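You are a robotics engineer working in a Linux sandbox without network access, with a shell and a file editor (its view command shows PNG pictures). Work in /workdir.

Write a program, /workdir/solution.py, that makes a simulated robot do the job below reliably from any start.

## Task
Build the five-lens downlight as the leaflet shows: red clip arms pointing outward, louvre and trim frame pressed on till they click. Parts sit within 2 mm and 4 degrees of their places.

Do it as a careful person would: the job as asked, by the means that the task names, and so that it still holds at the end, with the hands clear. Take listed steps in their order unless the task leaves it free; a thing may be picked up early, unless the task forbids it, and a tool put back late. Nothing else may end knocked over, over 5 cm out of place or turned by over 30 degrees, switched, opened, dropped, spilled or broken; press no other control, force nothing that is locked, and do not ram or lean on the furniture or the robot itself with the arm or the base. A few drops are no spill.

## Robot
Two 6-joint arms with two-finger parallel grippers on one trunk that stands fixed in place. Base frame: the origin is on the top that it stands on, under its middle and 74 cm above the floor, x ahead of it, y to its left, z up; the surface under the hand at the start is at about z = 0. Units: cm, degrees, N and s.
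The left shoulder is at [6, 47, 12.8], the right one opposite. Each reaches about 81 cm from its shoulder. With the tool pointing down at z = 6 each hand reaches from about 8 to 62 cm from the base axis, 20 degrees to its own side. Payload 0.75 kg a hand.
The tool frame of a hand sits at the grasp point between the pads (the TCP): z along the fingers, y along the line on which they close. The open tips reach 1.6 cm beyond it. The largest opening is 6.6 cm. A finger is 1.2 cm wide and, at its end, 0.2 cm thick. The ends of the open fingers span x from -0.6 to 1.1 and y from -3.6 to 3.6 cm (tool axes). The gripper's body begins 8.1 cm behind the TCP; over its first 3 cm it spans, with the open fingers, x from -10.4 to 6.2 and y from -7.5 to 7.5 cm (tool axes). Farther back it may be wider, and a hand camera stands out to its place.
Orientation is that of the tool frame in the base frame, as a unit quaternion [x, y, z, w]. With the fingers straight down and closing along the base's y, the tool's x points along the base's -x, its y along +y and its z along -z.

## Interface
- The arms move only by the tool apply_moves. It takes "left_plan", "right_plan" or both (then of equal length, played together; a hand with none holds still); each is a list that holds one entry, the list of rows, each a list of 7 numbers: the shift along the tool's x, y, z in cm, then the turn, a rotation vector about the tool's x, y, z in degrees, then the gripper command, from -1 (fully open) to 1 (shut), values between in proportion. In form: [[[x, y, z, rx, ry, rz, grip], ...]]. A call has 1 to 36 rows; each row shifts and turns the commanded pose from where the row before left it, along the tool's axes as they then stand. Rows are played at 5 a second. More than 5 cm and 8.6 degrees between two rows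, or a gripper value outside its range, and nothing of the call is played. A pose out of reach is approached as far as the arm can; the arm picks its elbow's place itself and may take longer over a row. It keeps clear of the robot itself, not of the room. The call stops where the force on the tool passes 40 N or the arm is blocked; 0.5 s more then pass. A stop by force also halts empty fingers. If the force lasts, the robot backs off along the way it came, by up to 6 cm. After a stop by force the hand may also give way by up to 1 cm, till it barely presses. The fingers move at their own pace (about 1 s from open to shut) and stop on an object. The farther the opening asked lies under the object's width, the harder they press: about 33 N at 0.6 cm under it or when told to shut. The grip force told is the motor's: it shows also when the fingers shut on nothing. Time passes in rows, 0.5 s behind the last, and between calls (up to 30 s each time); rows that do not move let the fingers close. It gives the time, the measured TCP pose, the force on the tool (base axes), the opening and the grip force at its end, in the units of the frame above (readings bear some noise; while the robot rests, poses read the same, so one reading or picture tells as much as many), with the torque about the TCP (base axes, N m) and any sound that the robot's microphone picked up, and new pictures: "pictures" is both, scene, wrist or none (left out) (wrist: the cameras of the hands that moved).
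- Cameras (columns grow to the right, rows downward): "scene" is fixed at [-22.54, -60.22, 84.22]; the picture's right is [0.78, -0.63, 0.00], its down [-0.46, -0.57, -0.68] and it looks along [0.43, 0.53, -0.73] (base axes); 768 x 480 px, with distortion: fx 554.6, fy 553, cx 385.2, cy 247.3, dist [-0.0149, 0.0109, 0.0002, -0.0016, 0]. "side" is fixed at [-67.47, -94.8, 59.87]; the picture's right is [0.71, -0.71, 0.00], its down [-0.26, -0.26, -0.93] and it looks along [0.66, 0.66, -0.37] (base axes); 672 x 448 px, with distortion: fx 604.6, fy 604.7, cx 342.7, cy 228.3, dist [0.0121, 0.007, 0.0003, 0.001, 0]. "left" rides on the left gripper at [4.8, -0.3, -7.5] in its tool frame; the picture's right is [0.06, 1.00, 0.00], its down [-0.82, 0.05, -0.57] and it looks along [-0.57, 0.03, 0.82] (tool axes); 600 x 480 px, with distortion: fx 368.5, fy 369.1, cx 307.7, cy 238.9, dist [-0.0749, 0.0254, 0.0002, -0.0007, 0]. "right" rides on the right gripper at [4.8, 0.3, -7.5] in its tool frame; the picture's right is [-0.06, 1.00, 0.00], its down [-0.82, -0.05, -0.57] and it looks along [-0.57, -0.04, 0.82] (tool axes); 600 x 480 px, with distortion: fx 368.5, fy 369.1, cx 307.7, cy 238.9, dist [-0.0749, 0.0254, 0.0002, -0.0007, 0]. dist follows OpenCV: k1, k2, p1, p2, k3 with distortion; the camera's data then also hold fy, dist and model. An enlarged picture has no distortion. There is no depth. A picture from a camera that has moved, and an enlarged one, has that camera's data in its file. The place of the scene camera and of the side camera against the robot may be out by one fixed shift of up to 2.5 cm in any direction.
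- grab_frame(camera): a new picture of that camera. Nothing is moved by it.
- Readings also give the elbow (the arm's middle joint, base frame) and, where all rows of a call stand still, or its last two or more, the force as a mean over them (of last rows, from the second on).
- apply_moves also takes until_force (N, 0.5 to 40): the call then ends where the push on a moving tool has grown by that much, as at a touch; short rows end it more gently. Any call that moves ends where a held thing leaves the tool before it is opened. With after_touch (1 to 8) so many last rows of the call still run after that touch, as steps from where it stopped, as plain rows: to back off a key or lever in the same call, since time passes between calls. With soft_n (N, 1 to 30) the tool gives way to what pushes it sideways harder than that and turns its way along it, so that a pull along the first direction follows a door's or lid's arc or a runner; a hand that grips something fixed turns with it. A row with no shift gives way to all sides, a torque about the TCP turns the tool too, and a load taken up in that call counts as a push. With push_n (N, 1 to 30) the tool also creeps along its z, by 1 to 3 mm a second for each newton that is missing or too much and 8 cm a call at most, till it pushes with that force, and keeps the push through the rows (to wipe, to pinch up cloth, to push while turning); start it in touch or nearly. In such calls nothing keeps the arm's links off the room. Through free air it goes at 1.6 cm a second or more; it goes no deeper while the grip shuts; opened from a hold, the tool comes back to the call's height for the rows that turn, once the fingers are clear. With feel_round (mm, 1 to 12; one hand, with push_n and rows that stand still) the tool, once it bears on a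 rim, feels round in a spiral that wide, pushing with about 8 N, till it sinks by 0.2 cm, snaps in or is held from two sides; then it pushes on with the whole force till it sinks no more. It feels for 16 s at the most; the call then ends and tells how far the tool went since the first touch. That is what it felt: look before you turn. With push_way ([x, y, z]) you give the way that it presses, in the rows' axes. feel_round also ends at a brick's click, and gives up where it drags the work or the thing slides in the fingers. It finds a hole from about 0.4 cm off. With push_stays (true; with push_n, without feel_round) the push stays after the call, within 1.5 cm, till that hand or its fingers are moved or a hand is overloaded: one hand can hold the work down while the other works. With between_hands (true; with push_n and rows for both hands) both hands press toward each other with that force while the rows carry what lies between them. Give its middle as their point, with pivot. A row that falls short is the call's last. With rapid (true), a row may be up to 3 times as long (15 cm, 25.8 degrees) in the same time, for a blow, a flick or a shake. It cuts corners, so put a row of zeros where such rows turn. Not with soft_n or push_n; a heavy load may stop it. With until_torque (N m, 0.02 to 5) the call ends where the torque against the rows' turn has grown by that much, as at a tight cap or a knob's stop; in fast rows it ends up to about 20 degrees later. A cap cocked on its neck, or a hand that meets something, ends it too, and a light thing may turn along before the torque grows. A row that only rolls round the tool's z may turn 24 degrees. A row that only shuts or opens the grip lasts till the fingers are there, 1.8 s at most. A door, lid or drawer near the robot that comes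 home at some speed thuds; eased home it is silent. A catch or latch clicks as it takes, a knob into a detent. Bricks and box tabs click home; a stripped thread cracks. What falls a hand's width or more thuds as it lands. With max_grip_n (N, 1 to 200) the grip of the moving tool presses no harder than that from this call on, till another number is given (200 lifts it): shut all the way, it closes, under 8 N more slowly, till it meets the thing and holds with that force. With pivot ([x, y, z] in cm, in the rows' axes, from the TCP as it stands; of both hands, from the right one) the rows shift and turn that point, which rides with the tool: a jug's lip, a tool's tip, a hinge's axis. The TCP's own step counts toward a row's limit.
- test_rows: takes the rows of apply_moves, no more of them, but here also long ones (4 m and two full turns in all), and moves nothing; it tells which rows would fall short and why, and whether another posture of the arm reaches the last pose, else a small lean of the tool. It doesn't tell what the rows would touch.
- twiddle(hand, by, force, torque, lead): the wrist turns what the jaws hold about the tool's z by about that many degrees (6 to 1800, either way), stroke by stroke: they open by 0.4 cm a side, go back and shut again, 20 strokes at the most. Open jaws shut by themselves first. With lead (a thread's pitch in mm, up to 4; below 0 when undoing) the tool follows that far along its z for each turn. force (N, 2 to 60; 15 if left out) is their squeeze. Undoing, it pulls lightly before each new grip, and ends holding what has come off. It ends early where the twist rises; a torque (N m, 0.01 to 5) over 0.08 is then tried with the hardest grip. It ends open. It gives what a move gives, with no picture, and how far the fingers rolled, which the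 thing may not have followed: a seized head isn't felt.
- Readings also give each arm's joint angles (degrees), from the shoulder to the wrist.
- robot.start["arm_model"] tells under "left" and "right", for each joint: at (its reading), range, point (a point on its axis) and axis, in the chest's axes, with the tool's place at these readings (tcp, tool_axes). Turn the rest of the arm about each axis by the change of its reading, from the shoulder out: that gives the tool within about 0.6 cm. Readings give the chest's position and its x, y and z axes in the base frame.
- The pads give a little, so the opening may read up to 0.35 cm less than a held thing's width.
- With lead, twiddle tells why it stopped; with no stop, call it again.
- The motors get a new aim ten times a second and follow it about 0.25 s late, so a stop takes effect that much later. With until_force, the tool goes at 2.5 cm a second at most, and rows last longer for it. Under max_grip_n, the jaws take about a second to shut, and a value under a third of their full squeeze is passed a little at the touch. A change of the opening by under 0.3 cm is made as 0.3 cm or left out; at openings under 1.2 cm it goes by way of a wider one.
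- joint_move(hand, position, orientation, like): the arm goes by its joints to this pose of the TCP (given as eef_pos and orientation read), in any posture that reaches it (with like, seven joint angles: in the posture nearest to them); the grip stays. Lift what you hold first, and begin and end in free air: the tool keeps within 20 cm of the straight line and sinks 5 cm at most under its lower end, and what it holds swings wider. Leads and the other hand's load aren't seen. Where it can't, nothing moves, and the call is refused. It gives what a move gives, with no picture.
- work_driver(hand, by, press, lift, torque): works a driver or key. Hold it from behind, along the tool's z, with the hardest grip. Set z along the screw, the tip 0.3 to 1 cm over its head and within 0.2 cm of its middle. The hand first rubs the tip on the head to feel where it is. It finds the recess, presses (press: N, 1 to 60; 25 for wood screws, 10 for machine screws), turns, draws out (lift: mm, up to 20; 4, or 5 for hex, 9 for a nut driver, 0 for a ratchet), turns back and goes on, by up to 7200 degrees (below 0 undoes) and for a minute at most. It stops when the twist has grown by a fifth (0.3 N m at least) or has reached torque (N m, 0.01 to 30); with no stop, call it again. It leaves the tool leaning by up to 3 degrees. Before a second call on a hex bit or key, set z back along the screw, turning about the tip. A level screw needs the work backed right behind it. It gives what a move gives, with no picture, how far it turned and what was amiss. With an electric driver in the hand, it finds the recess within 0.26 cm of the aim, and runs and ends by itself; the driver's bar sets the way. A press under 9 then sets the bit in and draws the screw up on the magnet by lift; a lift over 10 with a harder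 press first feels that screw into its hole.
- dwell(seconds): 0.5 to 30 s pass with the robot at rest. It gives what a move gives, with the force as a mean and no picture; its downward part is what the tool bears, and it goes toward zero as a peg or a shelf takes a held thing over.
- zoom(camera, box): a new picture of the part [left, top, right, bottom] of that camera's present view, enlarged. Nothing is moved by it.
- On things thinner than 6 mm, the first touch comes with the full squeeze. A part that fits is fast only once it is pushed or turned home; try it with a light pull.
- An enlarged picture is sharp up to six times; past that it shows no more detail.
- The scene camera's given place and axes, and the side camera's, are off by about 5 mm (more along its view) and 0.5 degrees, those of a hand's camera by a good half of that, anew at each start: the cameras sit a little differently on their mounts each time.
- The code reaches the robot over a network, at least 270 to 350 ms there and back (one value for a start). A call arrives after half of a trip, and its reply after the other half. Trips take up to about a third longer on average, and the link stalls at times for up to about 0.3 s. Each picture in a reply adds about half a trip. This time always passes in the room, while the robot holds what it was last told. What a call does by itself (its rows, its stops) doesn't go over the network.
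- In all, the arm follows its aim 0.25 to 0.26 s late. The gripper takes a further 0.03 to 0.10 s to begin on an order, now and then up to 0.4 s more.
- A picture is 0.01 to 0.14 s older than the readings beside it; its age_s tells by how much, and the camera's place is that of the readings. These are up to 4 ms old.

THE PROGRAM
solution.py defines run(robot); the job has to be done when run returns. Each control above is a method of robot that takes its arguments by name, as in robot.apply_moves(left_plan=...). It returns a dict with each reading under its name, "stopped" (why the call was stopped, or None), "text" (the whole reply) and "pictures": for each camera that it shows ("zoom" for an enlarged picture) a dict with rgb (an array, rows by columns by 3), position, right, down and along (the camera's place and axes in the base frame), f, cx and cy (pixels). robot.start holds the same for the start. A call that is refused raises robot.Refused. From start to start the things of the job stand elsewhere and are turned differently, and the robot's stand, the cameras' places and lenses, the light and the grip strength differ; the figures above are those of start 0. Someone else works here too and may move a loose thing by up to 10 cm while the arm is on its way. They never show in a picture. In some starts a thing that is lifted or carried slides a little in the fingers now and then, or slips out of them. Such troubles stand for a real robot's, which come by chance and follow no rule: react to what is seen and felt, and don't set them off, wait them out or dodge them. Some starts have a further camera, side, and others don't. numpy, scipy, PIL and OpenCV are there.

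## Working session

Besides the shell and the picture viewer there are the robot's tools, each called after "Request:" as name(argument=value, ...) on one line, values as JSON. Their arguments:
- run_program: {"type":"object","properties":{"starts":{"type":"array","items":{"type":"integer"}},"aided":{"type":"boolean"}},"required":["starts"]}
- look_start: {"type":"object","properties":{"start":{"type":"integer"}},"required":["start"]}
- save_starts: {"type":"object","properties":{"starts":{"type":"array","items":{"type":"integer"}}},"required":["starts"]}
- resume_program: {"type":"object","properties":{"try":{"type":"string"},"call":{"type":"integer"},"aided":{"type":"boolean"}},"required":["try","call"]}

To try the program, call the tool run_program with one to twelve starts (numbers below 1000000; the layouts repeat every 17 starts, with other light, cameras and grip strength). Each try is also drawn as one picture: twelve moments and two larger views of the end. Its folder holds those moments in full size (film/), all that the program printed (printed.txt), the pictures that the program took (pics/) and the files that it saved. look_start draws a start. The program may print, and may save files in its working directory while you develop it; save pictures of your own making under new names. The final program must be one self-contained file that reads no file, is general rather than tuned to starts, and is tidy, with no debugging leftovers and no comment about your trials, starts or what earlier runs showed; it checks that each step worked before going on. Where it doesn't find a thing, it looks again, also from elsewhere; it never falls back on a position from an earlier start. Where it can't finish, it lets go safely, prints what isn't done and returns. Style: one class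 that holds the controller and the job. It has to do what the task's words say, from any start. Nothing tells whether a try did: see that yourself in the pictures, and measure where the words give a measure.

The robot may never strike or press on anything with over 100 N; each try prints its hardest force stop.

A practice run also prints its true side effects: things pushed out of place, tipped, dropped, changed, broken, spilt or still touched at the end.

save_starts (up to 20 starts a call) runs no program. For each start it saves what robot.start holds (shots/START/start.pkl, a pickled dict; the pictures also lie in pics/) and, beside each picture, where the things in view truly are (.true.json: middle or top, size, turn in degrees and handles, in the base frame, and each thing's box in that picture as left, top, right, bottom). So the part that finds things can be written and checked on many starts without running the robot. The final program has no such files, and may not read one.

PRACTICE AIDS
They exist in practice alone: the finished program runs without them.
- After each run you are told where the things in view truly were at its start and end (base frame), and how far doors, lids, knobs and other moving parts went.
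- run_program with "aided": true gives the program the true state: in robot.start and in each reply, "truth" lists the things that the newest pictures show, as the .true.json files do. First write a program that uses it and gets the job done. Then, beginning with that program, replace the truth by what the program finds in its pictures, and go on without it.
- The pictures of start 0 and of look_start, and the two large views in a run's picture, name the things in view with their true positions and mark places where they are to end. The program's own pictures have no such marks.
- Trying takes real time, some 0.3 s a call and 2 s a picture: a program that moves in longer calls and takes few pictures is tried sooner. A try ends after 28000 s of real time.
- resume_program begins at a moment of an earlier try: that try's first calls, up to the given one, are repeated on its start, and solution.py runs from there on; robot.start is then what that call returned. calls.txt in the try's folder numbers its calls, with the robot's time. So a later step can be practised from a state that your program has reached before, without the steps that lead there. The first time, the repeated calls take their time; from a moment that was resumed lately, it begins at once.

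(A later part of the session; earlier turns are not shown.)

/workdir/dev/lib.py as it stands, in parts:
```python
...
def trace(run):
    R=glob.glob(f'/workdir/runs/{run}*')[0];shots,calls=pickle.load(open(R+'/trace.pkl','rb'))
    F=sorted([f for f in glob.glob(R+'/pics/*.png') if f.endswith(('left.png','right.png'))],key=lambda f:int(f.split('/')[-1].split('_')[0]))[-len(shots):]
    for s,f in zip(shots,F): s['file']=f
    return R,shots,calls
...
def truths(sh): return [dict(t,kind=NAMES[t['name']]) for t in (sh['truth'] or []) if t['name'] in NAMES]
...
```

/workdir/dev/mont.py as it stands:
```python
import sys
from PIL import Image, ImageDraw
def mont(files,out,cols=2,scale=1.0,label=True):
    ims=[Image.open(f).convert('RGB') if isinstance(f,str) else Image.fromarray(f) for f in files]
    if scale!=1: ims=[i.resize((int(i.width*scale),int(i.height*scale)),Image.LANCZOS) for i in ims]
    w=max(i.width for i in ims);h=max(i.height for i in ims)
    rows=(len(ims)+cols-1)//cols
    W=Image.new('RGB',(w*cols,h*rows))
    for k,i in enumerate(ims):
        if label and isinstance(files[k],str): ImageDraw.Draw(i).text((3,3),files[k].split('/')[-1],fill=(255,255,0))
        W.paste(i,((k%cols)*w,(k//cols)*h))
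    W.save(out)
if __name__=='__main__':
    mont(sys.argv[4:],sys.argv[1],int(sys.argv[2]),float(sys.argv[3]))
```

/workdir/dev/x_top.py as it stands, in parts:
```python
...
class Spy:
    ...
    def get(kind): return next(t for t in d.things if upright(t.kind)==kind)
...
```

View /workdir/v/a.png

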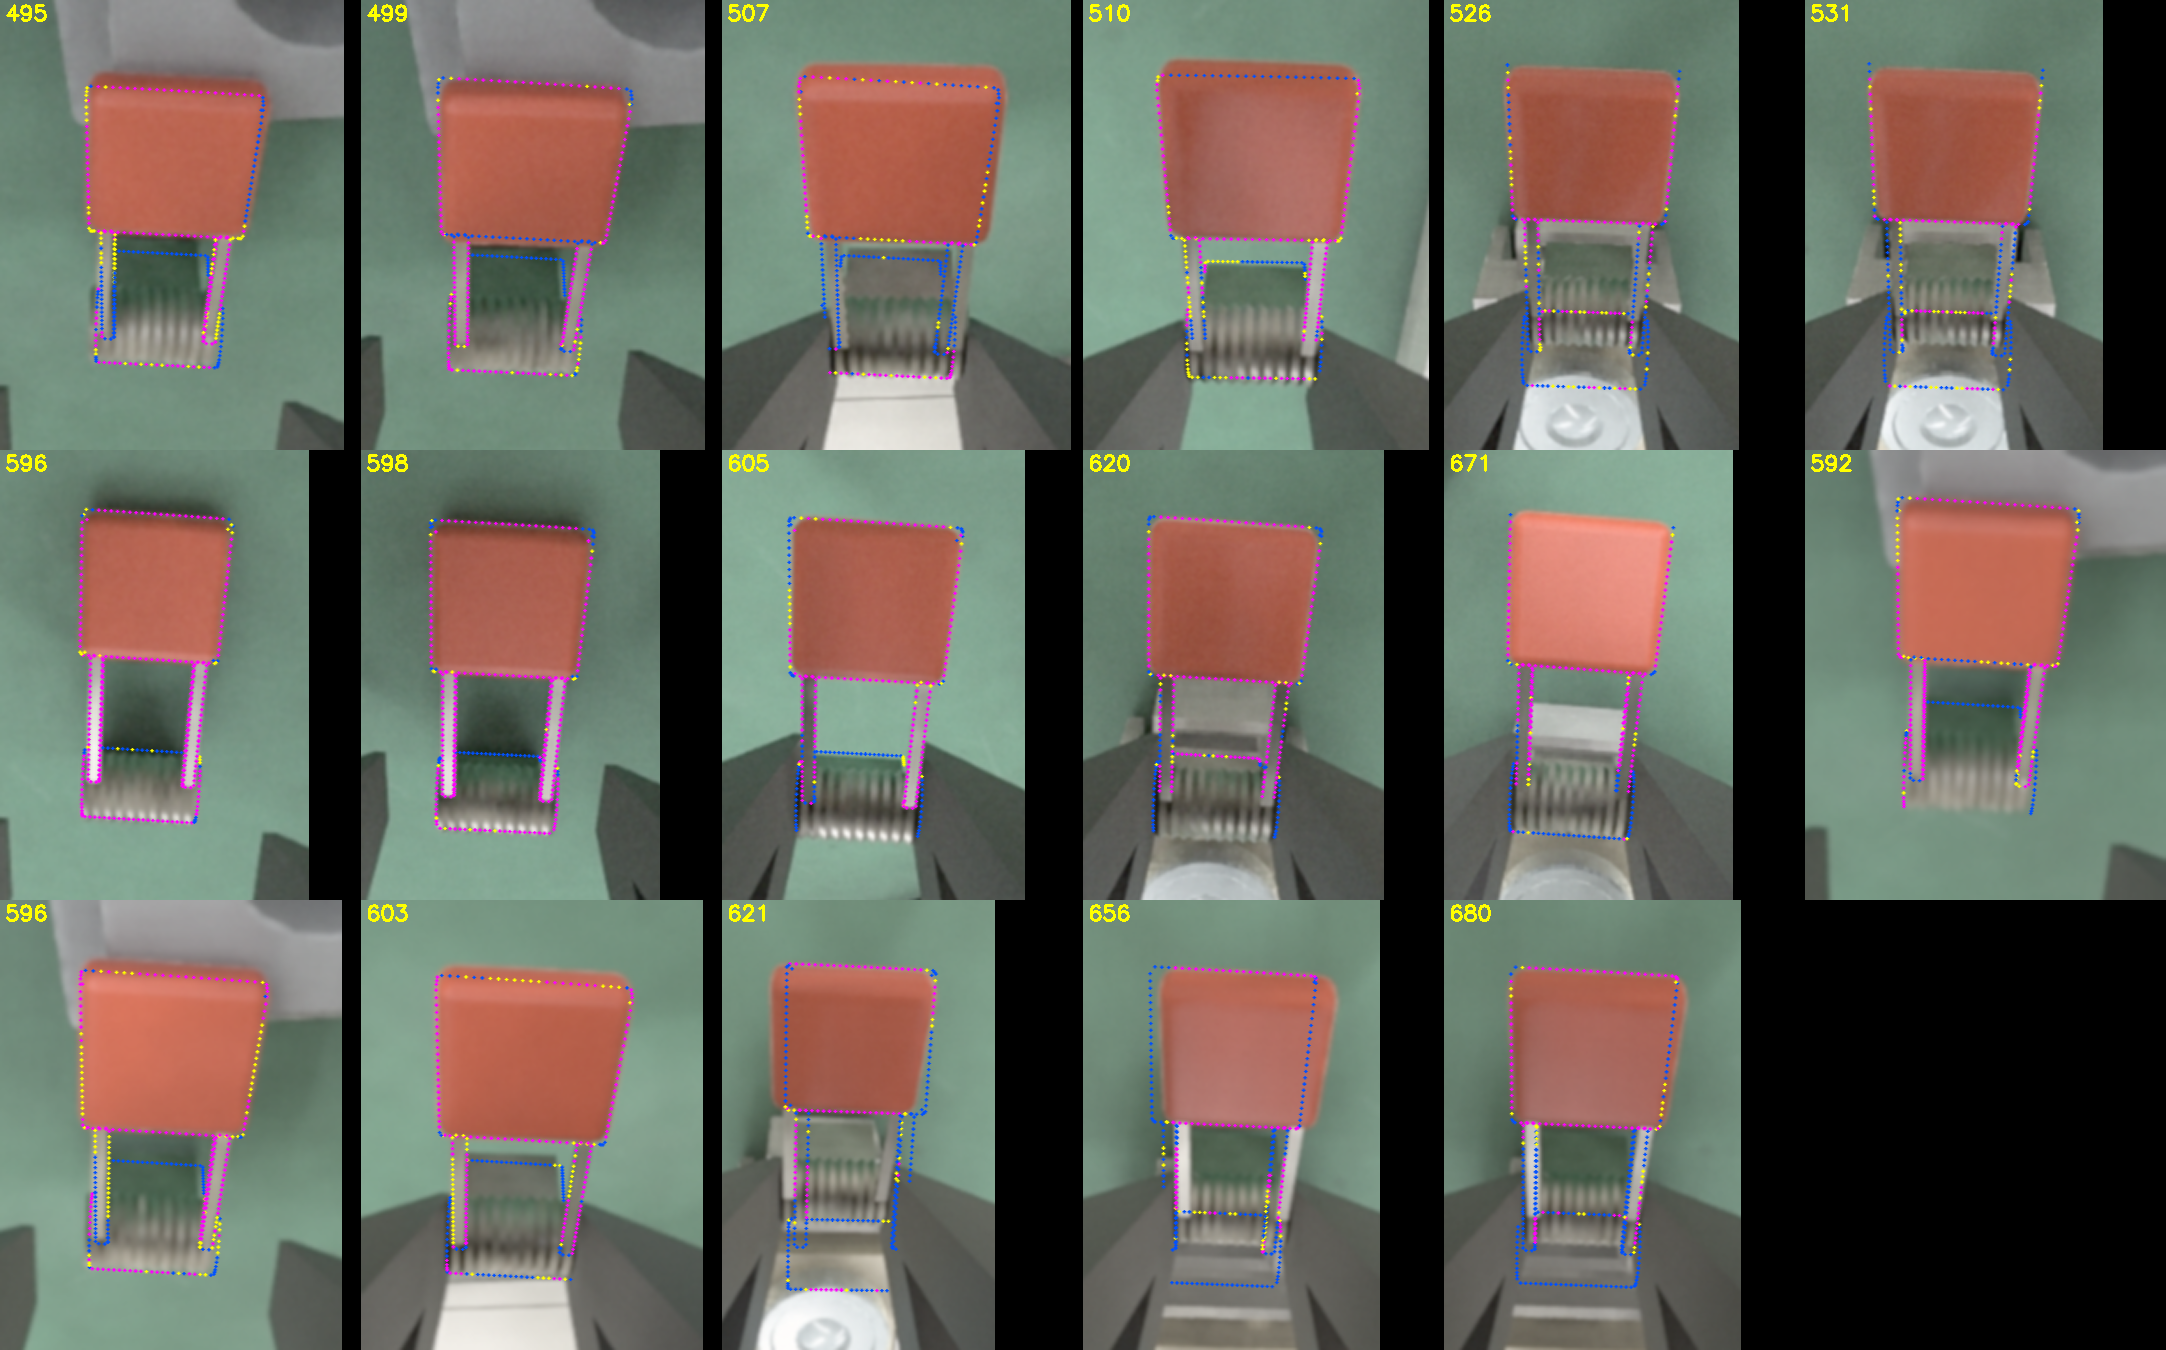

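```bash
cd /workdir && awk '/== add trim/{p=1} p' runs/042_start136/log.txt | grep -v "refit\| press " | cut -c1-150 | head -120; python3 - <<'E'
exec(open('dev/lib.py').read())
R,S,C=trace('042_start136')
last=None
for sh in S:
    if sh['n']>690:
        t=[(x['kind'],x['centre'],x['yaw'],x.get('tilt')) for x in truths(sh) if x['kind'] in('clip','body','trim')]
        if t!=last: print(sh['n'],t)
        last=t
E
```

```text
882 1552s == add trim
882 1552s fetch trim right 3.2 [ 25.58 -15.52  -0.07]
886 1558s grasp [-0.14  0.    0.27  0.   10.    0.  ]
889 1566s   track trim 0.84 [-0.03  0.08 -0.04 -0.28 -0.05  0.14]
892 1570s   track trim 0.8 [ 0.   -0.01  0.   -0.29  0.02 -0.07]
900 1581s   hold 0.74 0.77 [-0.    0.03 -0.02  0.06  0.12 -0.23]
900 1581s in hand [-0.08 -0.03  0.2  -0.08  9.53  0.22] 5.3
902 1581s REPLY stopped in row 5 (right hand): the held thing left the tool; the commanded pose is now the measured one ['stopped in row 5 (right hand
902 1584s SETBACK there is no way to the body
902 1584s == add trim
906 1590s inspect 0.66
906 1590s judge trim 0.36 0.97 [0.01 0.02 0.03 3.25 0.07 0.94]
906 1590s    stray 0.37 [0.01 0.02 0.03 3.37 0.01 0.91]
909 1597s inspect 0.74
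909 1597s judge trim 0.37 0.77 [0.01 0.01 0.02 3.54 0.56 0.28]
909 1597s    stray 0.4 [ 0.12 -0.27  0.54 -0.21 -0.61 -0.2 ]
912 1603s fetch trim right 4.8 [ 27.04 -11.82   0.17]
916 1610s grasp [  0.14   0.     0.27   0.   -10.     0.  ]
921 1621s   track trim 0.84 [-0.    0.07 -0.08 -0.38 -0.02 -0.06]
925 1626s   track trim 0.81 [-0.01  0.03 -0.01 -0.65 -0.08 -0.04]
932 1636s   hold 0.76 0.81 [ 0.02  0.03 -0.    0.32  0.3   0.1 ]
932 1636s in hand [  0.36  -0.03   0.19  -0.33 -10.92  -0.07] 5.3
935 1644s   hold 0.75 0.75 [-0.   -0.   -0.    0.01  0.   -0.01]
935 1644s   track body 0.74 [ 3.04 -0.08 -0.01  0.54 -1.21 -0.15]
937 1647s   hold 0.71 0.71 [-0.    0.   -0.    0.01  0.01  0.  ]
937 1647s   track body 0.53 [-0.04 -0.04  0.05 -0.64  0.35 -0.2 ]
940 1652s   hold 0.76 0.76 [-0.    0.    0.    0.01  0.    0.  ]
940 1652s   track body 0.52 [ 0.02 -0.13 -0.06 -0.74 -0.13 -0.48]
940 1652s two sides [ 0.02 -0.13 -0.06 -0.74 -0.13 -0.48]
944 1659s   hold 0.76 0.76 [-0.   -0.   -0.    0.01 -0.   -0.  ]
944 1659s entry [ 0.03  0.03 -1.22  0.21  0.03  0.2 ]
951 1668s   hold 0.2 0.76 [-0.08 -0.    0.05 -0.03  4.62 -0.17]
951 1668s lowered [-0.05  0.01  0.36 -0.13  5.04  0.12]
952 1671s SETBACK the trim did not go in
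953 1672s == add trim
953 1672s in hand [  0.43  -0.03   0.19  -0.31 -15.54   0.09] 5.3
956 1676s   hold 0.74 0.74 [ 0.01 -0.   -0.01 -0.   -0.17  0.  ]
956 1676s   track body 0.67 [2.7  0.05 0.03 0.25 0.49 0.23]
958 1679s   hold 0.67 0.67 [ 0.   -0.    0.    0.   -0.04  0.01]
958 1679s   track body 0.27 [-0.1  -0.02 -0.01  0.14 -0.1  -0.02]
958 1679s SETBACK the body is not where it was
959 1682s == add trim
959 1682s in hand [  0.42  -0.03   0.19  -0.31 -15.33   0.08] 5.3
963 1698s   hold 0.76 0.76 [ 0.    0.    0.   -0.01 -0.02 -0.  ]
974 1716s fetch trim left 5.0 [33.95 -9.2   0.48]
979 1725s   track body 0.64 [-6.2  -0.64  0.03  0.39  0.64 -1.51]
986 1738s grasp [ 5.66  0.    0.27  0.   10.    0.  ]
988 1743s   track trim 0.86 [-0.02 -0.05 -0.05  0.19  0.19  0.1 ]
991 1747s   track trim 0.81 [-0.01 -0.04 -0.01  0.18 -0.02 -0.08]
999 1759s   hold 0.67 0.8 [-0.01  0.02  0.03  0.32  0.29 -0.29]
999 1759s in hand [ 5.73  0.01  0.06 -0.34  9.5   0.26] 5.3
1002 1765s   hold 0.81 0.81 [ 0.01  0.   -0.01 -0.   -0.01  0.01]
1013 1784s fetch trim left 2.0 [18.95  6.18  0.01]
1017 1787s grasp [0.   0.   0.26 0.   0.   0.  ]
1019 1792s   track trim 0.88 [ 0.07 -0.03 -0.04  0.03  0.22  0.1 ]
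1021 1794s   track trim 0.76 [-0.01 -0.05 -0.04 -0.    0.06 -0.07]
1029 1806s   hold 0.68 0.68 [ 0.   -0.02 -0.   -0.02 -0.05 -0.03]
1029 1806s in hand [ 0.05  0.02  0.06  0.02 -0.16  0.03] 5.3
1032 1811s   hold 0.71 0.71 [ 0.   -0.   -0.   -0.02 -0.03 -0.03]
1032 1811s   track body 0.77 [ 2.87 -0.09 -0.1   0.51 -0.7   0.15]
1034 1815s   hold 0.71 0.71 [ 0.   -0.    0.   -0.02 -0.01 -0.01]
1034 1815s   track body 0.67 [ 2.69 -0.08 -0.01 -0.43 -0.03  0.43]
1036 1819s   hold 0.62 0.62 [ 0.01  0.   -0.01  0.01 -0.18  0.03]
1036 1819s   track body 0.4 [ 0.14  0.01  0.1  -0.37 -0.76 -1.53]
1036 1819s two sides [ 0.14  0.01  0.1  -0.37 -0.76 -1.53]
1043 1830s   hold 0.36 0.77 [-0.01 -0.    0.01 -0.49 -1.15  0.06]
1043 1830s entry [ 0.02  0.03 -1.24 -0.17  1.02  0.03]
1052 1841s   hold 0.2 0.78 [-0.11  0.01  0.06  1.01  7.01  0.24]
1052 1841s lowered [-0.07  0.07  0.17  0.15  6.52  0.34]
1053 1844s SETBACK the trim did not go in
1082 1904s == add trim
1082 1904s in hand [ 0.16  0.01  0.02 -0.47 -5.8  -0.24] 5.3
1085 1909s   track body 0.38 [-0.56 -1.05 -0.17  0.81  1.56 -0.67]
1088 1915s   hold 0.73 0.73 [-0.    0.    0.    0.01  0.07 -0.02]
1088 1915s   track body 0.66 [-0.03  0.3   0.13  0.26 -1.26 -0.13]
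1090 1918s   hold 0.74 0.74 [-0.    0.   -0.    0.01  0.02  0.  ]
1090 1918s   track body 0.67 [ 2.73 -0.02  0.07 -0.73 -0.53  0.5 ]
1092 1923s   hold 0.72 0.72 [-0.   -0.   -0.    0.01  0.   -0.01]
1092 1923s   track body 0.65 [ 2.76 -0.02  0.01 -0.23 -0.06 -0.97]
1092 1923s two sides [ 2.76 -0.02  0.01 -0.23 -0.06 -0.97]
1102 1937s   hold 0.76 0.76 [-0.    0.   -0.    0.01  0.01  0.01]
1102 1937s entry [ 0.04  0.01 -1.38  0.11  0.27 -0.14]
1110 1947s   hold 0.12 0.75 [-0.13  0.    0.03  0.09  5.5  -0.05]
1110 1947s lowered [-0.11 -0.04  0.31  0.02  5.31 -0.01]
1111 1950s SETBACK the trim did not go in
1112 1952s == add trim
1112 1952s in hand [  0.3    0.     0.03  -0.59 -11.41  -0.19] 5.3
1115 1956s   hold 0.72 0.72 [ 0.    0.   -0.   -0.   -0.01 -0.01]
1115 1956s   track body 0.25 [-0.07  0.03 -0.01  0.4  -0.82  0.66]
1115 1956s SETBACK the body is not where it was
1115 1956s == add trim
1115 1956s in hand [  0.29   0.     0.03  -0.58 -11.4   -0.19] 5.3
1118 1962s   track body 0.3 [-3.69  0.3  -0.08  0.2  -3.96  4.62]
1129 1988s   track body 0.4 [-0.61 -0.56 -0.12  1.82 -0.3  -1.54]
1132 1994s   hold 0.65 0.65 [ 0.   -0.    0.    0.01 -0.    0.02]
1132 1994s   track body 0.61 [ 0.09 -0.2   0.08 -2.06  0.66 -0.36]
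1134 1998s   hold 0.68 0.68 [ 0.   -0.    0.    0.01  0.    0.01]
1134 1998s   track body 0.66 [-0.08 -0.05  0.04 -0.45  0.54  0.9 ]
1136 2002s   hold 0.7 0.7 [-0.    0.    0.   -0.01  0.02 -0.02]
1136 2002s   track body 0.61 [-0.03  0.03  0.02  0.88 -0.3  -1.  ]
1136 2002s two sides [-0.03  0.03  0.02  0.88 -0.3  -1.  ]
1142 2012s   hold 0.68 0.68 [-0.   -0.   -0.    0.    0.01 -0.01]
1142 2012s entry [ 0.02 -0.02 -1.2   0.04  0.18  0.21]
1150 2022s   hold 0.65 0.79 [-0.04  0.    0.02  0.04  0.36 -0.06]
1150 2022s lowered [-0.01 -0.02  0.17 -0.09  0.45 -0.  ]
1164 2046s inspect 0.62
1164 2046s judge trim 0.67 0.97 [ 0.04 -0.03  0.25 -0.09  0.1   1.12]
1167 2052s   track body 0.46 [-0.06 -0.02  0.24 -0.4   1.51  0.18]
1170 2059s   track body 0.65 [-0.02 -0.06  0.02  0.13 -1.54  0.87]
1174 2065s   track body 0.68 [ 0.    0.01 -0.02 -0.   -0.08  0.09]
1187 2081s REPLY None ['heard: snap']
1192 2092s inspect 0.56
1192 2092s judge trim 0.65 0.96 [ 0.   -0.07  0.11  0.42  0.18  0.73]
1194 2099s cpu 274
698 [('body', [31.0, 2.6, 1.4], 47.0, 0), ('clip', [24.5, -4.4, 3.8], -134.0, 2), ('clip', [37.5, 9.4, 2.0], 47.0, 3), ('trim', [25.9, -16.0, 0.6], -78.0, 0)]
707 [('body', [31.0, 2.6, 1.4], 46.0, 0), ('clip', [24.5, -4.2, 2.4], -133.0, 2), ('clip', [37.5, 9.4, 2.0], 46.0, 4), ('trim', [25.9, -16.0, 0.6], -78.0, 0)]
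713 [('body', [31.0, 2.6, 1.4], 46.0, 0), ('clip', [24.4, -4.2, 2.0], -134.0, 3), ('clip', [37.5, 9.4, 2.0], 46.0, 3), ('trim', [25.9, -16.0, 0.6], -78.0, 0)]
882 [('body', [30.9, 2.5, 1.4], 46.0, 0), ('clip', [24.4, -4.3, 2.0], -134.0, 3), ('clip', [37.5, 9.4, 2.0], 46.0, 3), ('trim', [25.9, -16.0, 0.6], -78.0, 0)]
900 [('body', [30.9, 2.5, 1.4], 46.0, 0), ('clip', [24.4, -4.3, 2.0], -134.0, 3), ('clip', [37.5, 9.4, 2.0], 46.0, 3), ('trim', [25.7, -15.9, 5.5], -78.0, 0)]
906 [('body', [30.9, 2.5, 1.4], 46.0, 0), ('clip', [24.4, -4.3, 2.1], -134.0, 4), ('clip', [37.5, 9.4, 2.0], 46.0, 3), ('trim', [27.2, -12.4, 0.6], -96.0, 0)]
932 [('body', [30.9, 2.5, 1.4], 46.0, 0), ('clip', [25.0, -4.7, 1.5], -169.0, 61), ('clip', [37.5, 9.4, 2.0], 46.0, 3), ('trim', [27.2, -12.4, 5.5], -96.0, 0)]
935 [('body', [30.9, 2.5, 1.4], 46.0, 0), ('clip', [25.0, -4.7, 1.5], -169.0, 61), ('clip', [37.5, 9.4, 2.0], 46.0, 3), ('trim', [26.4, 6.0, 10.3], 47.0, 2)]
937 [('body', [30.9, 2.5, 1.4], 46.0, 0), ('clip', [25.0, -4.7, 1.5], -169.0, 61), ('clip', [37.5, 9.4, 2.0], 46.0, 3), ('trim', [28.4, 8.6, 8.1], 47.0, 1)]
940 [('body', [30.9, 2.5, 1.4], 46.0, 0), ('clip', [25.0, -4.7, 1.5], -169.0, 61), ('clip', [37.5, 9.4, 2.0], 46.0, 3), ('trim', [37.1, 0.3, 8.1], 47.0, 0)]
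944 [('body', [30.9, 2.5, 1.4], 46.0, 0), ('clip', [25.0, -4.7, 1.5], -169.0, 61), ('clip', [37.5, 9.4, 2.0], 46.0, 3), ('trim', [32.7, 4.5, 6.3], 47.0, 0)]
951 [('body', [30.9, 2.5, 1.4], 46.0, 0), ('clip', [25.1, -4.8, 1.4], -172.0, 61), ('clip', [37.5, 9.4, 2.0], 46.0, 3), ('trim', [32.8, 4.5, 5.5], 47.0, 4)]
956 [('body', [30.9, 2.5, 1.4], 46.0, 0), ('clip', [25.5, -5.4, 0.8], 178.0, 89), ('clip', [37.5, 9.4, 2.0], 46.0, 3), ('trim', [28.2, 8.2, 10.3], 47.0, 1)]
958 [('body', [30.9, 2.5, 1.4], 46.0, 0), ('clip', [25.5, -5.4, 0.8], 178.0, 89), ('clip', [37.5, 9.4, 2.0], 46.0, 3), ('trim', [30.4, 10.8, 8.0], 47.0, 1)]
963 [('body', [30.9, 2.5, 1.4], 46.0, 0), ('clip', [25.5, -5.4, 0.8], 178.0, 89), ('clip', [37.5, 9.4, 2.0], 46.0, 3), ('trim', [33.9, -9.5, 8.0], 75.0, 17)]
979 [('body', [30.9, 2.5, 1.4], 46.0, 0), ('clip', [25.5, -5.4, 0.8], 178.0, 89), ('clip', [37.5, 9.4, 2.0], 46.0, 3), ('trim', [34.0, -9.6, 0.6], 74.0, 0)]
999 [('body', [30.9, 2.5, 1.4], 46.0, 0), ('clip', [25.5, -5.4, 0.8], 178.0, 89), ('clip', [37.5, 9.4, 2.0], 46.0, 3), ('trim', [33.9, -9.5, 5.0], 74.0, 1)]
1002 [('body', [30.9, 2.5, 1.4], 46.0, 0), ('clip', [25.5, -5.4, 0.8], 178.0, 89), ('clip', [37.5, 9.4, 2.0], 46.0, 3), ('trim', [19.0, 6.8, 6.2], 16.0, 2)]
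1016 [('body', [30.9, 2.5, 1.4], 46.0, 0), ('clip', [25.5, -5.4, 0.8], 178.0, 89), ('clip', [37.5, 9.4, 2.0], 46.0, 3), ('trim', [18.7, 6.5, 0.6], 15.0, 0)]
1029 [('body', [30.9, 2.5, 1.4], 46.0, 0), ('clip', [25.5, -5.4, 0.8], 178.0, 89), ('clip', [37.5, 9.4, 2.0], 46.0, 3), ('trim', [18.7, 6.8, 5.4], 15.0, 0)]
1032 [('body', [30.9, 2.5, 1.4], 46.0, 0), ('clip', [25.5, -5.4, 0.8], 178.0, 89), ('clip', [37.5, 9.4, 2.0], 46.0, 3), ('trim', [26.0, 7.0, 10.6], 47.0, 1)]
1034 [('body', [30.9, 2.5, 1.4], 46.0, 0), ('clip', [25.5, -5.4, 0.8], 178.0, 89), ('clip', [37.5, 9.4, 2.0], 46.0, 3), ('trim', [28.3, 8.8, 8.1], 47.0, 1)]
1036 [('body', [30.9, 2.5, 1.4], 46.0, 0), ('clip', [25.5, -5.4, 0.8], 178.0, 89), ('clip', [37.5, 9.4, 2.0], 46.0, 3), ('trim', [39.0, 2.3, 7.9], 47.0, 1)]
1043 [('body', [30.9, 2.5, 1.4], 46.0, 0), ('clip', [25.5, -5.4, 0.8], 178.0, 89), ('clip', [37.5, 9.4, 2.0], 46.0, 3), ('trim', [34.5, 6.5, 6.3], 47.0, 2)]
1052 [('body', [30.9, 2.6, 1.4], 46.0, 0), ('clip', [25.5, -5.4, 0.8], 178.0, 89), ('clip', [37.4, 9.4, 2.0], 46.0, 3), ('trim', [34.5, 6.6, 5.3], 47.0, 6)]
1059 [('body', [30.8, 2.7, 1.4], 47.0, 0), ('clip', [25.5, -5.4, 0.8], 178.0, 89), ('clip', [37.2, 9.6, 2.0], 47.0, 3), ('trim', [31.7, 44.3, 21.9], -180.0, 5)]
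1062 [('body', [30.8, 2.7, 1.4], 47.0, 0), ('clip', [25.5, -5.4, 0.8], 178.0, 89), ('clip', [37.2, 9.6, 2.0], 47.0, 3), ('trim', [31.7, 44.3, 21.8], -180.0, 5)]
1065 [('body', [30.8, 2.7, 1.4], 47.0, 0), ('clip', [25.5, -5.4, 0.8], 178.0, 89), ('clip', [37.2, 9.6, 2.0], 47.0, 3), ('trim', [31.7, 44.4, 21.8], -180.0, 5)]
1068 [('body', [30.8, 2.7, 1.4], 47.0, 0), ('clip', [25.5, -5.4, 0.8], 178.0, 89), ('clip', [37.2, 9.6, 2.0], 47.0, 3), ('trim', [31.6, 44.4, 21.8], -180.0, 5)]
1073 [('body', [30.8, 2.7, 1.4], 47.0, 0), ('clip', [25.5, -5.4, 0.8], 178.0, 89), ('clip', [37.2, 9.6, 2.0], 47.0, 3), ('trim', [30.2, 32.8, 31.4], 151.0, 5)]
1076 [('body', [30.8, 2.7, 1.4], 47.0, 0), ('clip', [25.5, -5.4, 0.8], 178.0, 89), ('clip', [37.2, 9.6, 2.0], 47.0, 3), ('trim', [18.5, 26.3, 31.5], -178.0, 20)]
1079 [('body', [30.8, 2.7, 1.4], 47.0, 0), ('clip', [25.5, -5.4, 0.8], 178.0, 89), ('clip', [37.2, 9.6, 2.0], 47.0, 3), ('trim', [12.5, 8.3, 31.3], -178.0, 19)]
1082 [('body', [30.8, 2.7, 1.4], 47.0, 0), ('clip', [25.5, -5.4, 0.8], 178.0, 89), ('clip', [37.2, 9.6, 2.0], 47.0, 3), ('trim', [20.5, 6.5, 30.0], -179.0, 6)]
1085 [('body', [30.8, 2.7, 1.4], 47.0, 0), ('clip', [25.5, -5.4, 0.8], 178.0, 89), ('clip', [37.2, 9.6, 2.0], 47.0, 3), ('trim', [28.1, 5.6, 17.9], 139.0, 12)]
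1088 [('body', [30.8, 2.7, 1.4], 47.0, 0), ('clip', [25.5, -5.4, 0.8], 178.0, 89), ('clip', [37.2, 9.6, 2.0], 47.0, 3), ('trim', [27.0, 6.9, 10.9], 48.0, 2)]
1090 [('body', [30.8, 2.7, 1.4], 47.0, 0), ('clip', [25.5, -5.4, 0.8], 178.0, 89), ('clip', [37.2, 9.6, 2.0], 47.0, 3), ('trim', [26.2, 6.7, 8.2], 48.0, 1)]
1092 [('body', [30.8, 2.7, 1.4], 47.0, 0), ('clip', [25.5, -5.4, 0.8], 178.0, 89), ('clip', [37.2, 9.6, 2.0], 47.0, 3), ('trim', [37.3, 0.5, 7.8], 49.0, 1)]
1102 [('body', [30.8, 2.7, 1.4], 47.0, 0), ('clip', [25.5, -5.4, 0.8], 178.0, 89), ('clip', [37.2, 9.6, 2.0], 47.0, 3), ('trim', [33.4, 5.7, 6.5], 48.0, 1)]
1110 [('body', [30.8, 2.7, 1.4], 47.0, 0), ('clip', [25.5, -5.4, 0.8], 178.0, 89), ('clip', [37.2, 9.6, 2.0], 47.0, 3), ('trim', [33.4, 5.7, 5.4], 48.0, 5)]
1115 [('body', [30.8, 2.7, 1.4], 47.0, 0), ('clip', [25.5, -5.4, 0.8], 178.0, 89), ('clip', [37.2, 9.6, 2.0], 47.0, 3), ('trim', [29.1, 10.1, 10.2], 48.0, 2)]
1118 [('body', [30.8, 2.7, 1.4], 47.0, 0), ('clip', [25.5, -5.4, 0.8], 178.0, 89), ('clip', [37.2, 9.6, 2.0], 47.0, 3), ('trim', [30.9, 7.9, 17.9], 137.0, 17)]
1119 [('body', [30.8, 2.7, 1.4], 47.0, 0), ('clip', [25.5, -5.4, 0.8], 178.0, 89), ('clip', [37.2, 9.6, 2.0], 47.0, 3), ('trim', [31.0, 7.9, 18.0], 137.0, 17)]
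1124 [('body', [30.8, 2.7, 1.4], 47.0, 0), ('clip', [25.5, -5.4, 0.8], 178.0, 89), ('clip', [37.2, 9.6, 2.0], 47.0, 3), ('trim', [31.9, 44.3, 21.9], -180.0, 11)]
1129 [('body', [30.8, 2.7, 1.4], 47.0, 0), ('clip', [25.5, -5.4, 0.8], 178.0, 89), ('clip', [37.2, 9.6, 2.0], 47.0, 3), ('trim', [28.4, 6.0, 18.7], 139.0, 18)]
1132 [('body', [30.8, 2.7, 1.4], 47.0, 0), ('clip', [25.5, -5.4, 0.8], 178.0, 89), ('clip', [37.2, 9.6, 2.0], 47.0, 3), ('trim', [35.0, -1.5, 10.1], -133.0, 4)]
1134 [('body', [30.8, 2.7, 1.4], 47.0, 0), ('clip', [25.5, -5.4, 0.8], 178.0, 89), ('clip', [37.2, 9.6, 2.0], 47.0, 3), ('trim', [35.1, -1.3, 7.8], -133.0, 1)]
1136 [('body', [30.8, 2.7, 1.4], 47.0, 0), ('clip', [25.5, -5.4, 0.8], 178.0, 89), ('clip', [37.2, 9.6, 2.0], 47.0, 3), ('trim', [26.1, 7.1, 8.3], -132.0, 1)]
1142 [('body', [30.8, 2.7, 1.4], 47.0, 0), ('clip', [25.5, -5.4, 0.8], 178.0, 89), ('clip', [37.2, 9.6, 2.0], 47.0, 3), ('trim', [30.7, 2.7, 6.3], -132.0, 0)]
1150 [('body', [30.7, 2.7, 1.4], 47.0, 0), ('clip', [25.5, -5.4, 0.8], 178.0, 89), ('clip', [37.2, 9.6, 2.0], 47.0, 3), ('trim', [30.7, 2.7, 5.2], -132.0, 0)]
1164 [('body', [30.5, 2.9, 1.4], 47.0, 0), ('clip', [25.5, -5.4, 0.8], 178.0, 89), ('clip', [37.0, 9.8, 2.0], 47.0, 3), ('trim', [30.5, 2.9, 5.2], -132.0, 0)]
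1192 [('body', [30.5, 2.9, 1.4], 47.0, 0), ('clip', [25.5, -5.4, 0.8], 178.0, 89), ('clip', [37.0, 9.8, 2.0], 47.0, 3), ('trim', [30.5, 2.9, 5.1], -132.0, 0)]
```

```bash
cd /workdir && for s in 113 114; do awk '/== add trim/{p=1} p' runs/042_start$s/log.txt | grep -v "refit" | cut -c1-170 | head -100; echo; done
```

```text
658 1138s == add trim
658 1138s fetch trim right 2.1 [ 53.07 -39.81  -0.18]
662 1147s grasp [0.   0.   0.26 0.   0.   0.  ]
667 1155s   track trim 0.91 [ 0.09  0.07 -0.02  0.35 -0.11  0.03]
671 1161s   track trim 0.8 [ 0.    0.02 -0.04  0.1   0.03  0.07]
680 1174s   hold 0.7 0.7 [-0.    0.01  0.   -0.04  0.03  0.12]
680 1174s in hand [-0.04 -0.01 -0.02  0.04  0.15 -0.12] 5.31
683 1181s   hold 0.73 0.73 [-0.    0.    0.   -0.03  0.    0.04]
683 1181s   track body 0.8 [-0.35 -0.09  0.11  0.22  0.9   0.34]
685 1184s   hold 0.71 0.71 [-0.    0.    0.   -0.03  0.    0.02]
685 1184s   track body 0.72 [ 0.04  0.08  0.03  0.19 -0.08  0.17]
688 1190s   hold 0.68 0.68 [ 0.    0.    0.   -0.02 -0.03 -0.  ]
688 1190s   track body 0.75 [ 3.46 -0.16 -0.12 -0.63 -0.11 -0.87]
688 1190s two sides [ 3.46 -0.16 -0.12 -0.63 -0.11 -0.87]
700 1207s   hold 0.79 0.79 [-0.   -0.    0.   -0.03  0.02 -0.01]
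700 1207s entry [-0.04  0.   -1.4   0.08 -0.23 -0.03]
708 1217s   hold 0.19 0.79 [-0.09 -0.    0.01 -0.33  4.16 -0.04]
708 1217s lowered [-0.17  0.1   0.42 -0.06  4.5  -0.05]
709 1221s SETBACK the trim did not go in
710 1222s == add trim
710 1222s in hand [ 0.06 -0.01 -0.04  0.48 -4.01 -0.13] 5.31
713 1226s   hold 0.74 0.74 [ 0.   -0.   -0.   -0.   -0.02 -0.01]
713 1226s   track body 0.45 [ 0.5   0.16  0.02  0.52 -0.26  0.51]
715 1229s   hold 0.7 0.7 [ 0.  0. -0. -0.  0. -0.]
715 1229s   track body 0.75 [ 3.14  0.05 -0.1   0.    0.84 -0.27]
715 1229s SETBACK the arm was stopped
716 1231s == add trim
716 1231s in hand [ 0.05 -0.01 -0.03  0.49 -3.99 -0.12] 5.31
719 1236s   hold 0.74 0.74 [ 0.  0. -0.  0.  0.  0.]
729 1252s fetch trim left 2.4 [28.06 -0.05  0.12]
734 1262s   track body 0.74 [-4.69  0.3   0.01 -0.66  0.2   3.45]
738 1269s grasp [0.   0.   0.26 0.   0.   0.  ]
742 1276s   track trim 0.88 [ 0.07 -0.02 -0.03  0.39  0.62 -0.02]
746 1281s   track trim 0.77 [ 0.01 -0.05 -0.05  0.12 -0.04 -0.05]
753 1292s   hold 0.72 0.72 [ 0.   -0.01  0.    0.02 -0.05  0.1 ]
753 1292s in hand [-0.24  0.01 -0.03 -0.02  0.61 -0.1 ] 5.31
756 1301s   hold 0.74 0.74 [ 0.   -0.    0.    0.02 -0.03  0.02]
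767 1319s fetch trim right 5.1 [27.89  0.12 -0.01]
772 1329s   track body 0.79 [-0.52 -0.3  -0.06  0.53 -0.56 -3.79]
776 1336s grasp [  0.14   0.     0.27   0.   -10.     0.  ]
779 1342s   track trim 0.88 [ 0.06  0.02 -0.03  0.04  0.3  -0.09]
782 1346s   track trim 0.81 [ 0.04  0.04 -0.03 -0.09 -0.02  0.08]
787 1354s   hold 0.73 0.73 [-0.    0.02  0.   -0.03  0.01  0.  ]
787 1354s in hand [ 0.14 -0.02  0.12  0.03 -9.71 -0.  ] 5.31
790 1358s   hold 0.71 0.71 [-0.    0.    0.   -0.02 -0.    0.02]
790 1358s   track body 0.73 [-0.15 -0.16 -0.03  0.18  0.    0.54]
792 1361s   hold 0.71 0.71 [-0.    0.    0.   -0.02 -0.    0.01]
792 1361s   track body 0.71 [ 0.02  0.06  0.    0.35 -0.12  0.18]
794 1366s   hold 0.72 0.72 [-0.    0.    0.   -0.01 -0.02  0.  ]
794 1366s   track body 0.57 [ 0.37 -0.05 -0.04 -0.66 -1.42 -1.24]
794 1366s two sides [ 0.37 -0.05 -0.04 -0.66 -1.42 -1.24]
804 1380s   hold 0.76 0.76 [-0.   -0.    0.   -0.01 -0.01  0.  ]
804 1380s entry [-0.04  0.03 -1.31 -0.15  0.11  0.13]
810 1388s   hold 0.46 0.76 [-0.02 -0.    0.01 -0.15  0.96  0.1 ]
810 1388s lowered [-0.07  0.07  0.9  -0.26  0.92  0.72]
811 1390s SETBACK the trim did not go in
812 1392s == add trim
812 1392s in hand [  0.16  -0.02   0.11   0.23 -10.64  -0.15] 5.31
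815 1395s   hold 0.75 0.75 [ 0.    0.   -0.   -0.   -0.01  0.  ]
815 1395s   track body 0.72 [-0.19  0.05  0.02  0.32  0.78  0.31]
817 1398s   hold 0.73 0.73 [-0.    0.   -0.   -0.    0.    0.01]
817 1398s   track body 0.71 [ 0.03 -0.01  0.03 -0.1  -0.15  0.29]
819 1402s   hold 0.73 0.73 [-0.    0.    0.   -0.   -0.01 -0.  ]
819 1402s   track body 0.71 [ 0.6  -0.06 -0.03 -0.39  0.25 -0.63]
819 1402s two sides [ 0.6  -0.06 -0.03 -0.39  0.25 -0.63]
823 1409s   hold 0.77 0.77 [-0. -0. -0. -0.  0.  0.]
823 1409s entry [ 0.01 -0.01 -1.25  0.11  0.11  0.13]
831 1420s   hold 0.79 0.79 [-0.01 -0.    0.01 -0.01  0.22  0.  ]
831 1420s lowered [-0.04  0.03  0.14 -0.19  0.28  0.06]
832 1421s press 4 [-0.02 -0.02 -0.   -0.16 -0.02  0.  ] [1.5, 2.8, 10.0]
833 1422s press 6 [-0.04 -0.05 -0.01 -0.37 -0.29  0.15] [3.1, 3.3, 13.2]
834 1424s press 8 [-0.02 -0.07 -0.01 -0.51 -0.49  0.3 ] [-0.6, 1.7, 13.3]
835 1425s press 10 [-0.02 -0.07 -0.02 -0.64 -0.66  0.29] [-0.7, 2.2, 13.4]
836 1426s press 12 [-0.01 -0.07 -0.03 -0.74 -0.6   0.37] [-3.1, 0.5, 14.8]
837 1427s press 14 [-0.   -0.09 -0.04 -0.8  -0.71  0.62] [-0.9, 5.9, 15.0]
838 1428s press 16 [ 0.01 -0.1  -0.06 -0.87 -0.84  1.02] [-1.7, 8.3, 18.0]
839 1430s press 18 [ 0.04 -0.12 -0.12 -1.01 -1.11  1.97] [-1.5, 8.9, 18.1]
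840 1431s press 20 [ 0.03 -0.2  -0.18 -1.14 -1.34  2.54] [3.6, 15.7, 21.4]
841 1431s REPLY None ['heard: snap']
841 1433s press 22 [ 0.24 -1.61 -2.03 -4.08 -0.6   2.79] [4.4, 15.3, 13.4]
848 1446s inspect 0.67
848 1446s judge trim 0.68 0.98 [0.   0.01 0.13 0.28 0.   0.74]
850 1452s cpu 176

715 1210s == add trim
715 1210s fetch trim right 44.7 [ 53.34 -30.47   0.06]
719 1218s grasp [5.8  0.   0.26 0.   0.   0.  ]
723 1225s   track trim 0.83 [-0.09  0.07 -0.04 -0.19  0.06 -0.25]
725 1228s   track trim 0.83 [-0.    0.07  0.02 -0.05  0.   -0.  ]
731 1237s   hold 0.74 0.79 [-0.   -0.    0.01 -0.48  0.34  0.11]
731 1237s in hand [ 5.95 -0.01  0.15  0.48 -0.63 -0.11] 5.31
734 1246s   hold 0.75 0.75 [ 0.   -0.   -0.    0.   -0.04  0.  ]
746 1264s fetch trim left 1.2 [36.83 -0.11 -0.16]
751 1274s   track body 0.79 [ 0.38 -1.49  0.45 -0.12  0.18 -1.3 ]
755 1281s grasp [0.   0.   0.26 0.   0.   0.  ]
759 1289s   track trim 0.88 [ 0.   -0.03 -0.08  0.06  0.19  0.03]
764 1296s   track trim 0.79 [-0.02 -0.02 -0.02  0.08  0.08 -0.06]
774 1310s   hold 0.7 0.75 [ 0.01 -0.03 -0.01  0.55  0.03 -0.1 ]
774 1310s in hand [ 0.08  0.03  0.12 -0.55  0.17  0.1 ] 5.31
777 1318s   hold 0.76 0.76 [ 0.    0.   -0.   -0.01  0.01 -0.01]
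777 1318s   track body 0.74 [ 0.22  0.5  -0.18  1.73 -1.12  0.16]
779 1322s   hold 0.76 0.76 [ 0.   -0.    0.   -0.01 -0.01 -0.01]
779 1322s   track body 0.73 [-0.05 -0.03  0.    0.23 -0.13  0.09]
781 1326s   hold 0.75 0.75 [ 0.  0. -0.  0.  0. -0.]
781 1326s   track body 0.75 [ 0.17  0.02  0.16 -0.07  0.22 -0.23]
781 1326s two sides [ 0.17  0.02  0.16 -0.07  0.22 -0.23]
789 1337s   hold 0.76 0.76 [-0.   -0.   -0.    0.01  0.    0.  ]
789 1337s entry [-0.01  0.06 -1.35 -0.11  0.3   0.26]
798 1349s   hold 0.79 0.79 [-0.02 -0.    0.02  0.01  0.33 -0.01]
798 1349s lowered [ 0.04  0.14  0.2   0.28  0.13 -0.03]
799 1350s press 4 [ 0.02 -0.01 -0.03 -0.06 -0.15 -0.  ] [3.8, -7.6, 11.3]
800 1351s press 6 [ 0.01 -0.01 -0.04 -0.06 -0.15 -0.  ] [4.1, -6.4, 13.1]
801 1353s press 8 [ 0.01 -0.   -0.05 -0.06 -0.15 -0.  ] [-0.9, 2.7, 10.9]
802 1354s press 10 [ 0.01 -0.   -0.05 -0.06 -0.15 -0.  ] [-0.4, 0.6, 14.2]
803 1355s press 12 [ 0.01  0.   -0.08  0.11  0.04  0.  ] [-2.1, 5.1, 15.8]
804 1356s press 14 [ 0.01  0.   -0.08  0.11  0.04  0.  ] [-1.3, 3.9, 18.0]
805 1358s press 16 [-0.    0.   -0.09  0.11  0.04  0.  ] [1.8, -2.8, 20.0]
806 1359s press 18 [-0.2   0.21 -0.88  0.54  0.48  0.14] [1.0, -1.1, 12.9]
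813 1372s inspect 0.67
813 1372s judge trim 0.38 0.95 [ 0.13 -0.12  0.23 -8.08  5.59 -1.22]
813 1372s    stray 0.74 [  0.04   0.03   1.01 -10.09  -4.25   0.3 ]
816 1379s inspect 0.57
816 1379s judge trim 0.76 0.84 [  0.05   0.04   0.96 -10.22  -3.9   -0.03]
816 1379s    stray 0.76 [  0.05   0.04   0.97 -10.36  -3.97  -0.  ]
816 1379s SETBACK not everything sits right after fitting the trim
816 1379s == add trim
816 1379s fetch trim left 3.8 [28.53  2.91  5.44]
820 1386s grasp [0.   0.   0.26 0.   0.   0.  ]
823 1394s   track trim 0.91 [-0.09 -0.1  -0.04  0.12 -0.37 -0.14]
826 1398s   track trim 0.87 [-0.   -0.07 -0.02 -0.19  0.03  0.12]
834 1410s   hold 0.06 0.74 [ 0.16 -0.05 -0.14 -0.63 -7.25 -0.24]
834 1410s in hand [0.08 0.04 0.2  0.63 7.   0.24] 5.31
837 1414s   hold 0.27 0.76 [ 0.11  0.   -0.01  0.26 -3.33 -0.19]
837 1414s   track body 0.76 [-0.31  0.   -0.07  0.85 -0.62 -3.6 ]
839 1418s   hold 0.76 0.76 [ 0.   -0.   -0.   -0.   -0.05 -0.  ]
839 1418s   track body 0.77 [ 0.06  0.04  0.06  0.59 -0.47  0.21]
841 1423s   hold 0.75 0.75 [-0.    0.   -0.    0.   -0.    0.01]
841 1423s   track body 0.81 [ 0.19 -0.17  0.13 -1.15  0.13 -0.41]
841 1423s two sides [ 0.19 -0.17  0.13 -1.15  0.13 -0.41]
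851 1437s SETBACK the arm fell short
852 1439s == add trim
852 1439s in hand [-0.02  0.04  0.22  0.37 10.38  0.39] 5.31
855 1442s   hold 0.59 0.59 [-0.   -0.    0.01  0.    0.15 -0.03]
855 1442s   track body 0.81 [-0.11  0.09 -0.1   0.39  0.04  0.06]
857 1445s   hold 0.71 0.71 [-0.01 -0.    0.01  0.01  0.21 -0.  ]
857 1445s   track body 0.78 [ 0.03  0.    0.04  0.37 -0.1   0.16]
859 1450s   hold 0.71 0.71 [-0.    0.    0.    0.01  0.08 -0.  ]
859 1450s   track body 0.81 [ 0.17 -0.15  0.12 -1.3   0.11 -0.43]
859 1450s two sides [ 0.17 -0.15  0.12 -1.3   0.11 -0.43]
871 1466s   hold 0.73 0.73 [-0.   -0.   -0.    0.02  0.06 -0.  ]
871 1466s entry [ 0.13  0.08 -1.38  0.28  0.12  0.03]
879 1476s   hold 0.5 0.83 [-0.04  0.01 -0.01  0.08  0.91  0.05]
879 1476s lowered [-0.05 -0.06  0.12  0.12  0.9   0.08]
880 1478s press 4 [-0.01  0.   -0.01  0.04 -0.11  0.  ] [3.3, -6.5, 12.4]
881 1479s press 6 [ 0.    0.02 -0.02  0.02 -0.37 -0.13] [2.1, -3.4, 13.8]
882 1480s press 8 [ 0.05  0.07 -0.04  0.4  -0.47 -0.51] [-0.8, 0.6, 14.9]
883 1482s press 10 [ 0.07  0.09 -0.05  0.48 -0.69 -0.5 ] [-0.5, -0.8, 15.2]
884 1483s press 12 [ 0.07  0.1  -0.05  0.48 -0.69 -0.5 ] [1.4, -7.8, 20.2]
885 1484s press 14 [ 0.07  0.1  -0.07  0.52 -0.81 -0.64] [-2.1, -2.1, 18.7]
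886 1486s press 16 [ 0.1   0.15 -0.34  0.68 -0.99 -1.01] [-5.3, 0.5, 17.3]
893 1498s inspect 0.73
893 1498s judge trim 0.59 0.99 [-0.01 -0.05  0.25 -0.2   0.14  0.05]
896 1504s   track body 0.5 [-0.01 -0.07  0.27 -0.42  1.34  0.19]
899 1512s   track body 0.66 [-0.06  0.24  0.03  1.66 -0.39 -0.21]
902 1516s   track body 0.64 [-0.01 -0.01 -0.01  0.7  -0.07  0.14]
915 1534s press 4 [-0.01 -0.   -0.01 -0.   -0.   -0.  ] [1.7, -0.5, 9.2]
916 1535s press 6 [-0.03  0.01 -0.01  0.07  0.15  0.11] [-1.3, 2.5, 10.5]
917 1537s press 8 [-0.01 -0.01 -0.02 -0.15  0.07 -0.  ] [3.8, -4.0, 14.7]
918 1538s press 10 [-0.01 -0.01 -0.03 -0.15  0.07 -0.  ] [3.5, -4.8, 16.8]
919 1539s press 12 [-0.02 -0.   -0.04 -0.15  0.07 -0.  ] [1.5, 1.7, 17.9]
920 1541s press 14 [-0.01 -0.01 -0.04 -0.15  0.07 -0.  ] [0.2, 1.7, 19.1]
921 1542s press 16 [-0.   -0.01 -0.11 -0.15  0.07 -0.  ] [1.4, 1.1, 19.7]
922 1542s REPLY None ['heard: snap']
922 1543s press 18 [ 0.01  0.02 -0.16  0.06  0.15 -0.  ] [-2.1, 8.1, 19.9]
927 1552s inspect 0.61
927 1552s judge trim 0.62 1.0 [-0.01 -0.11  0.13  1.03 -0.06  0.07]
929 1563s cpu 171
```

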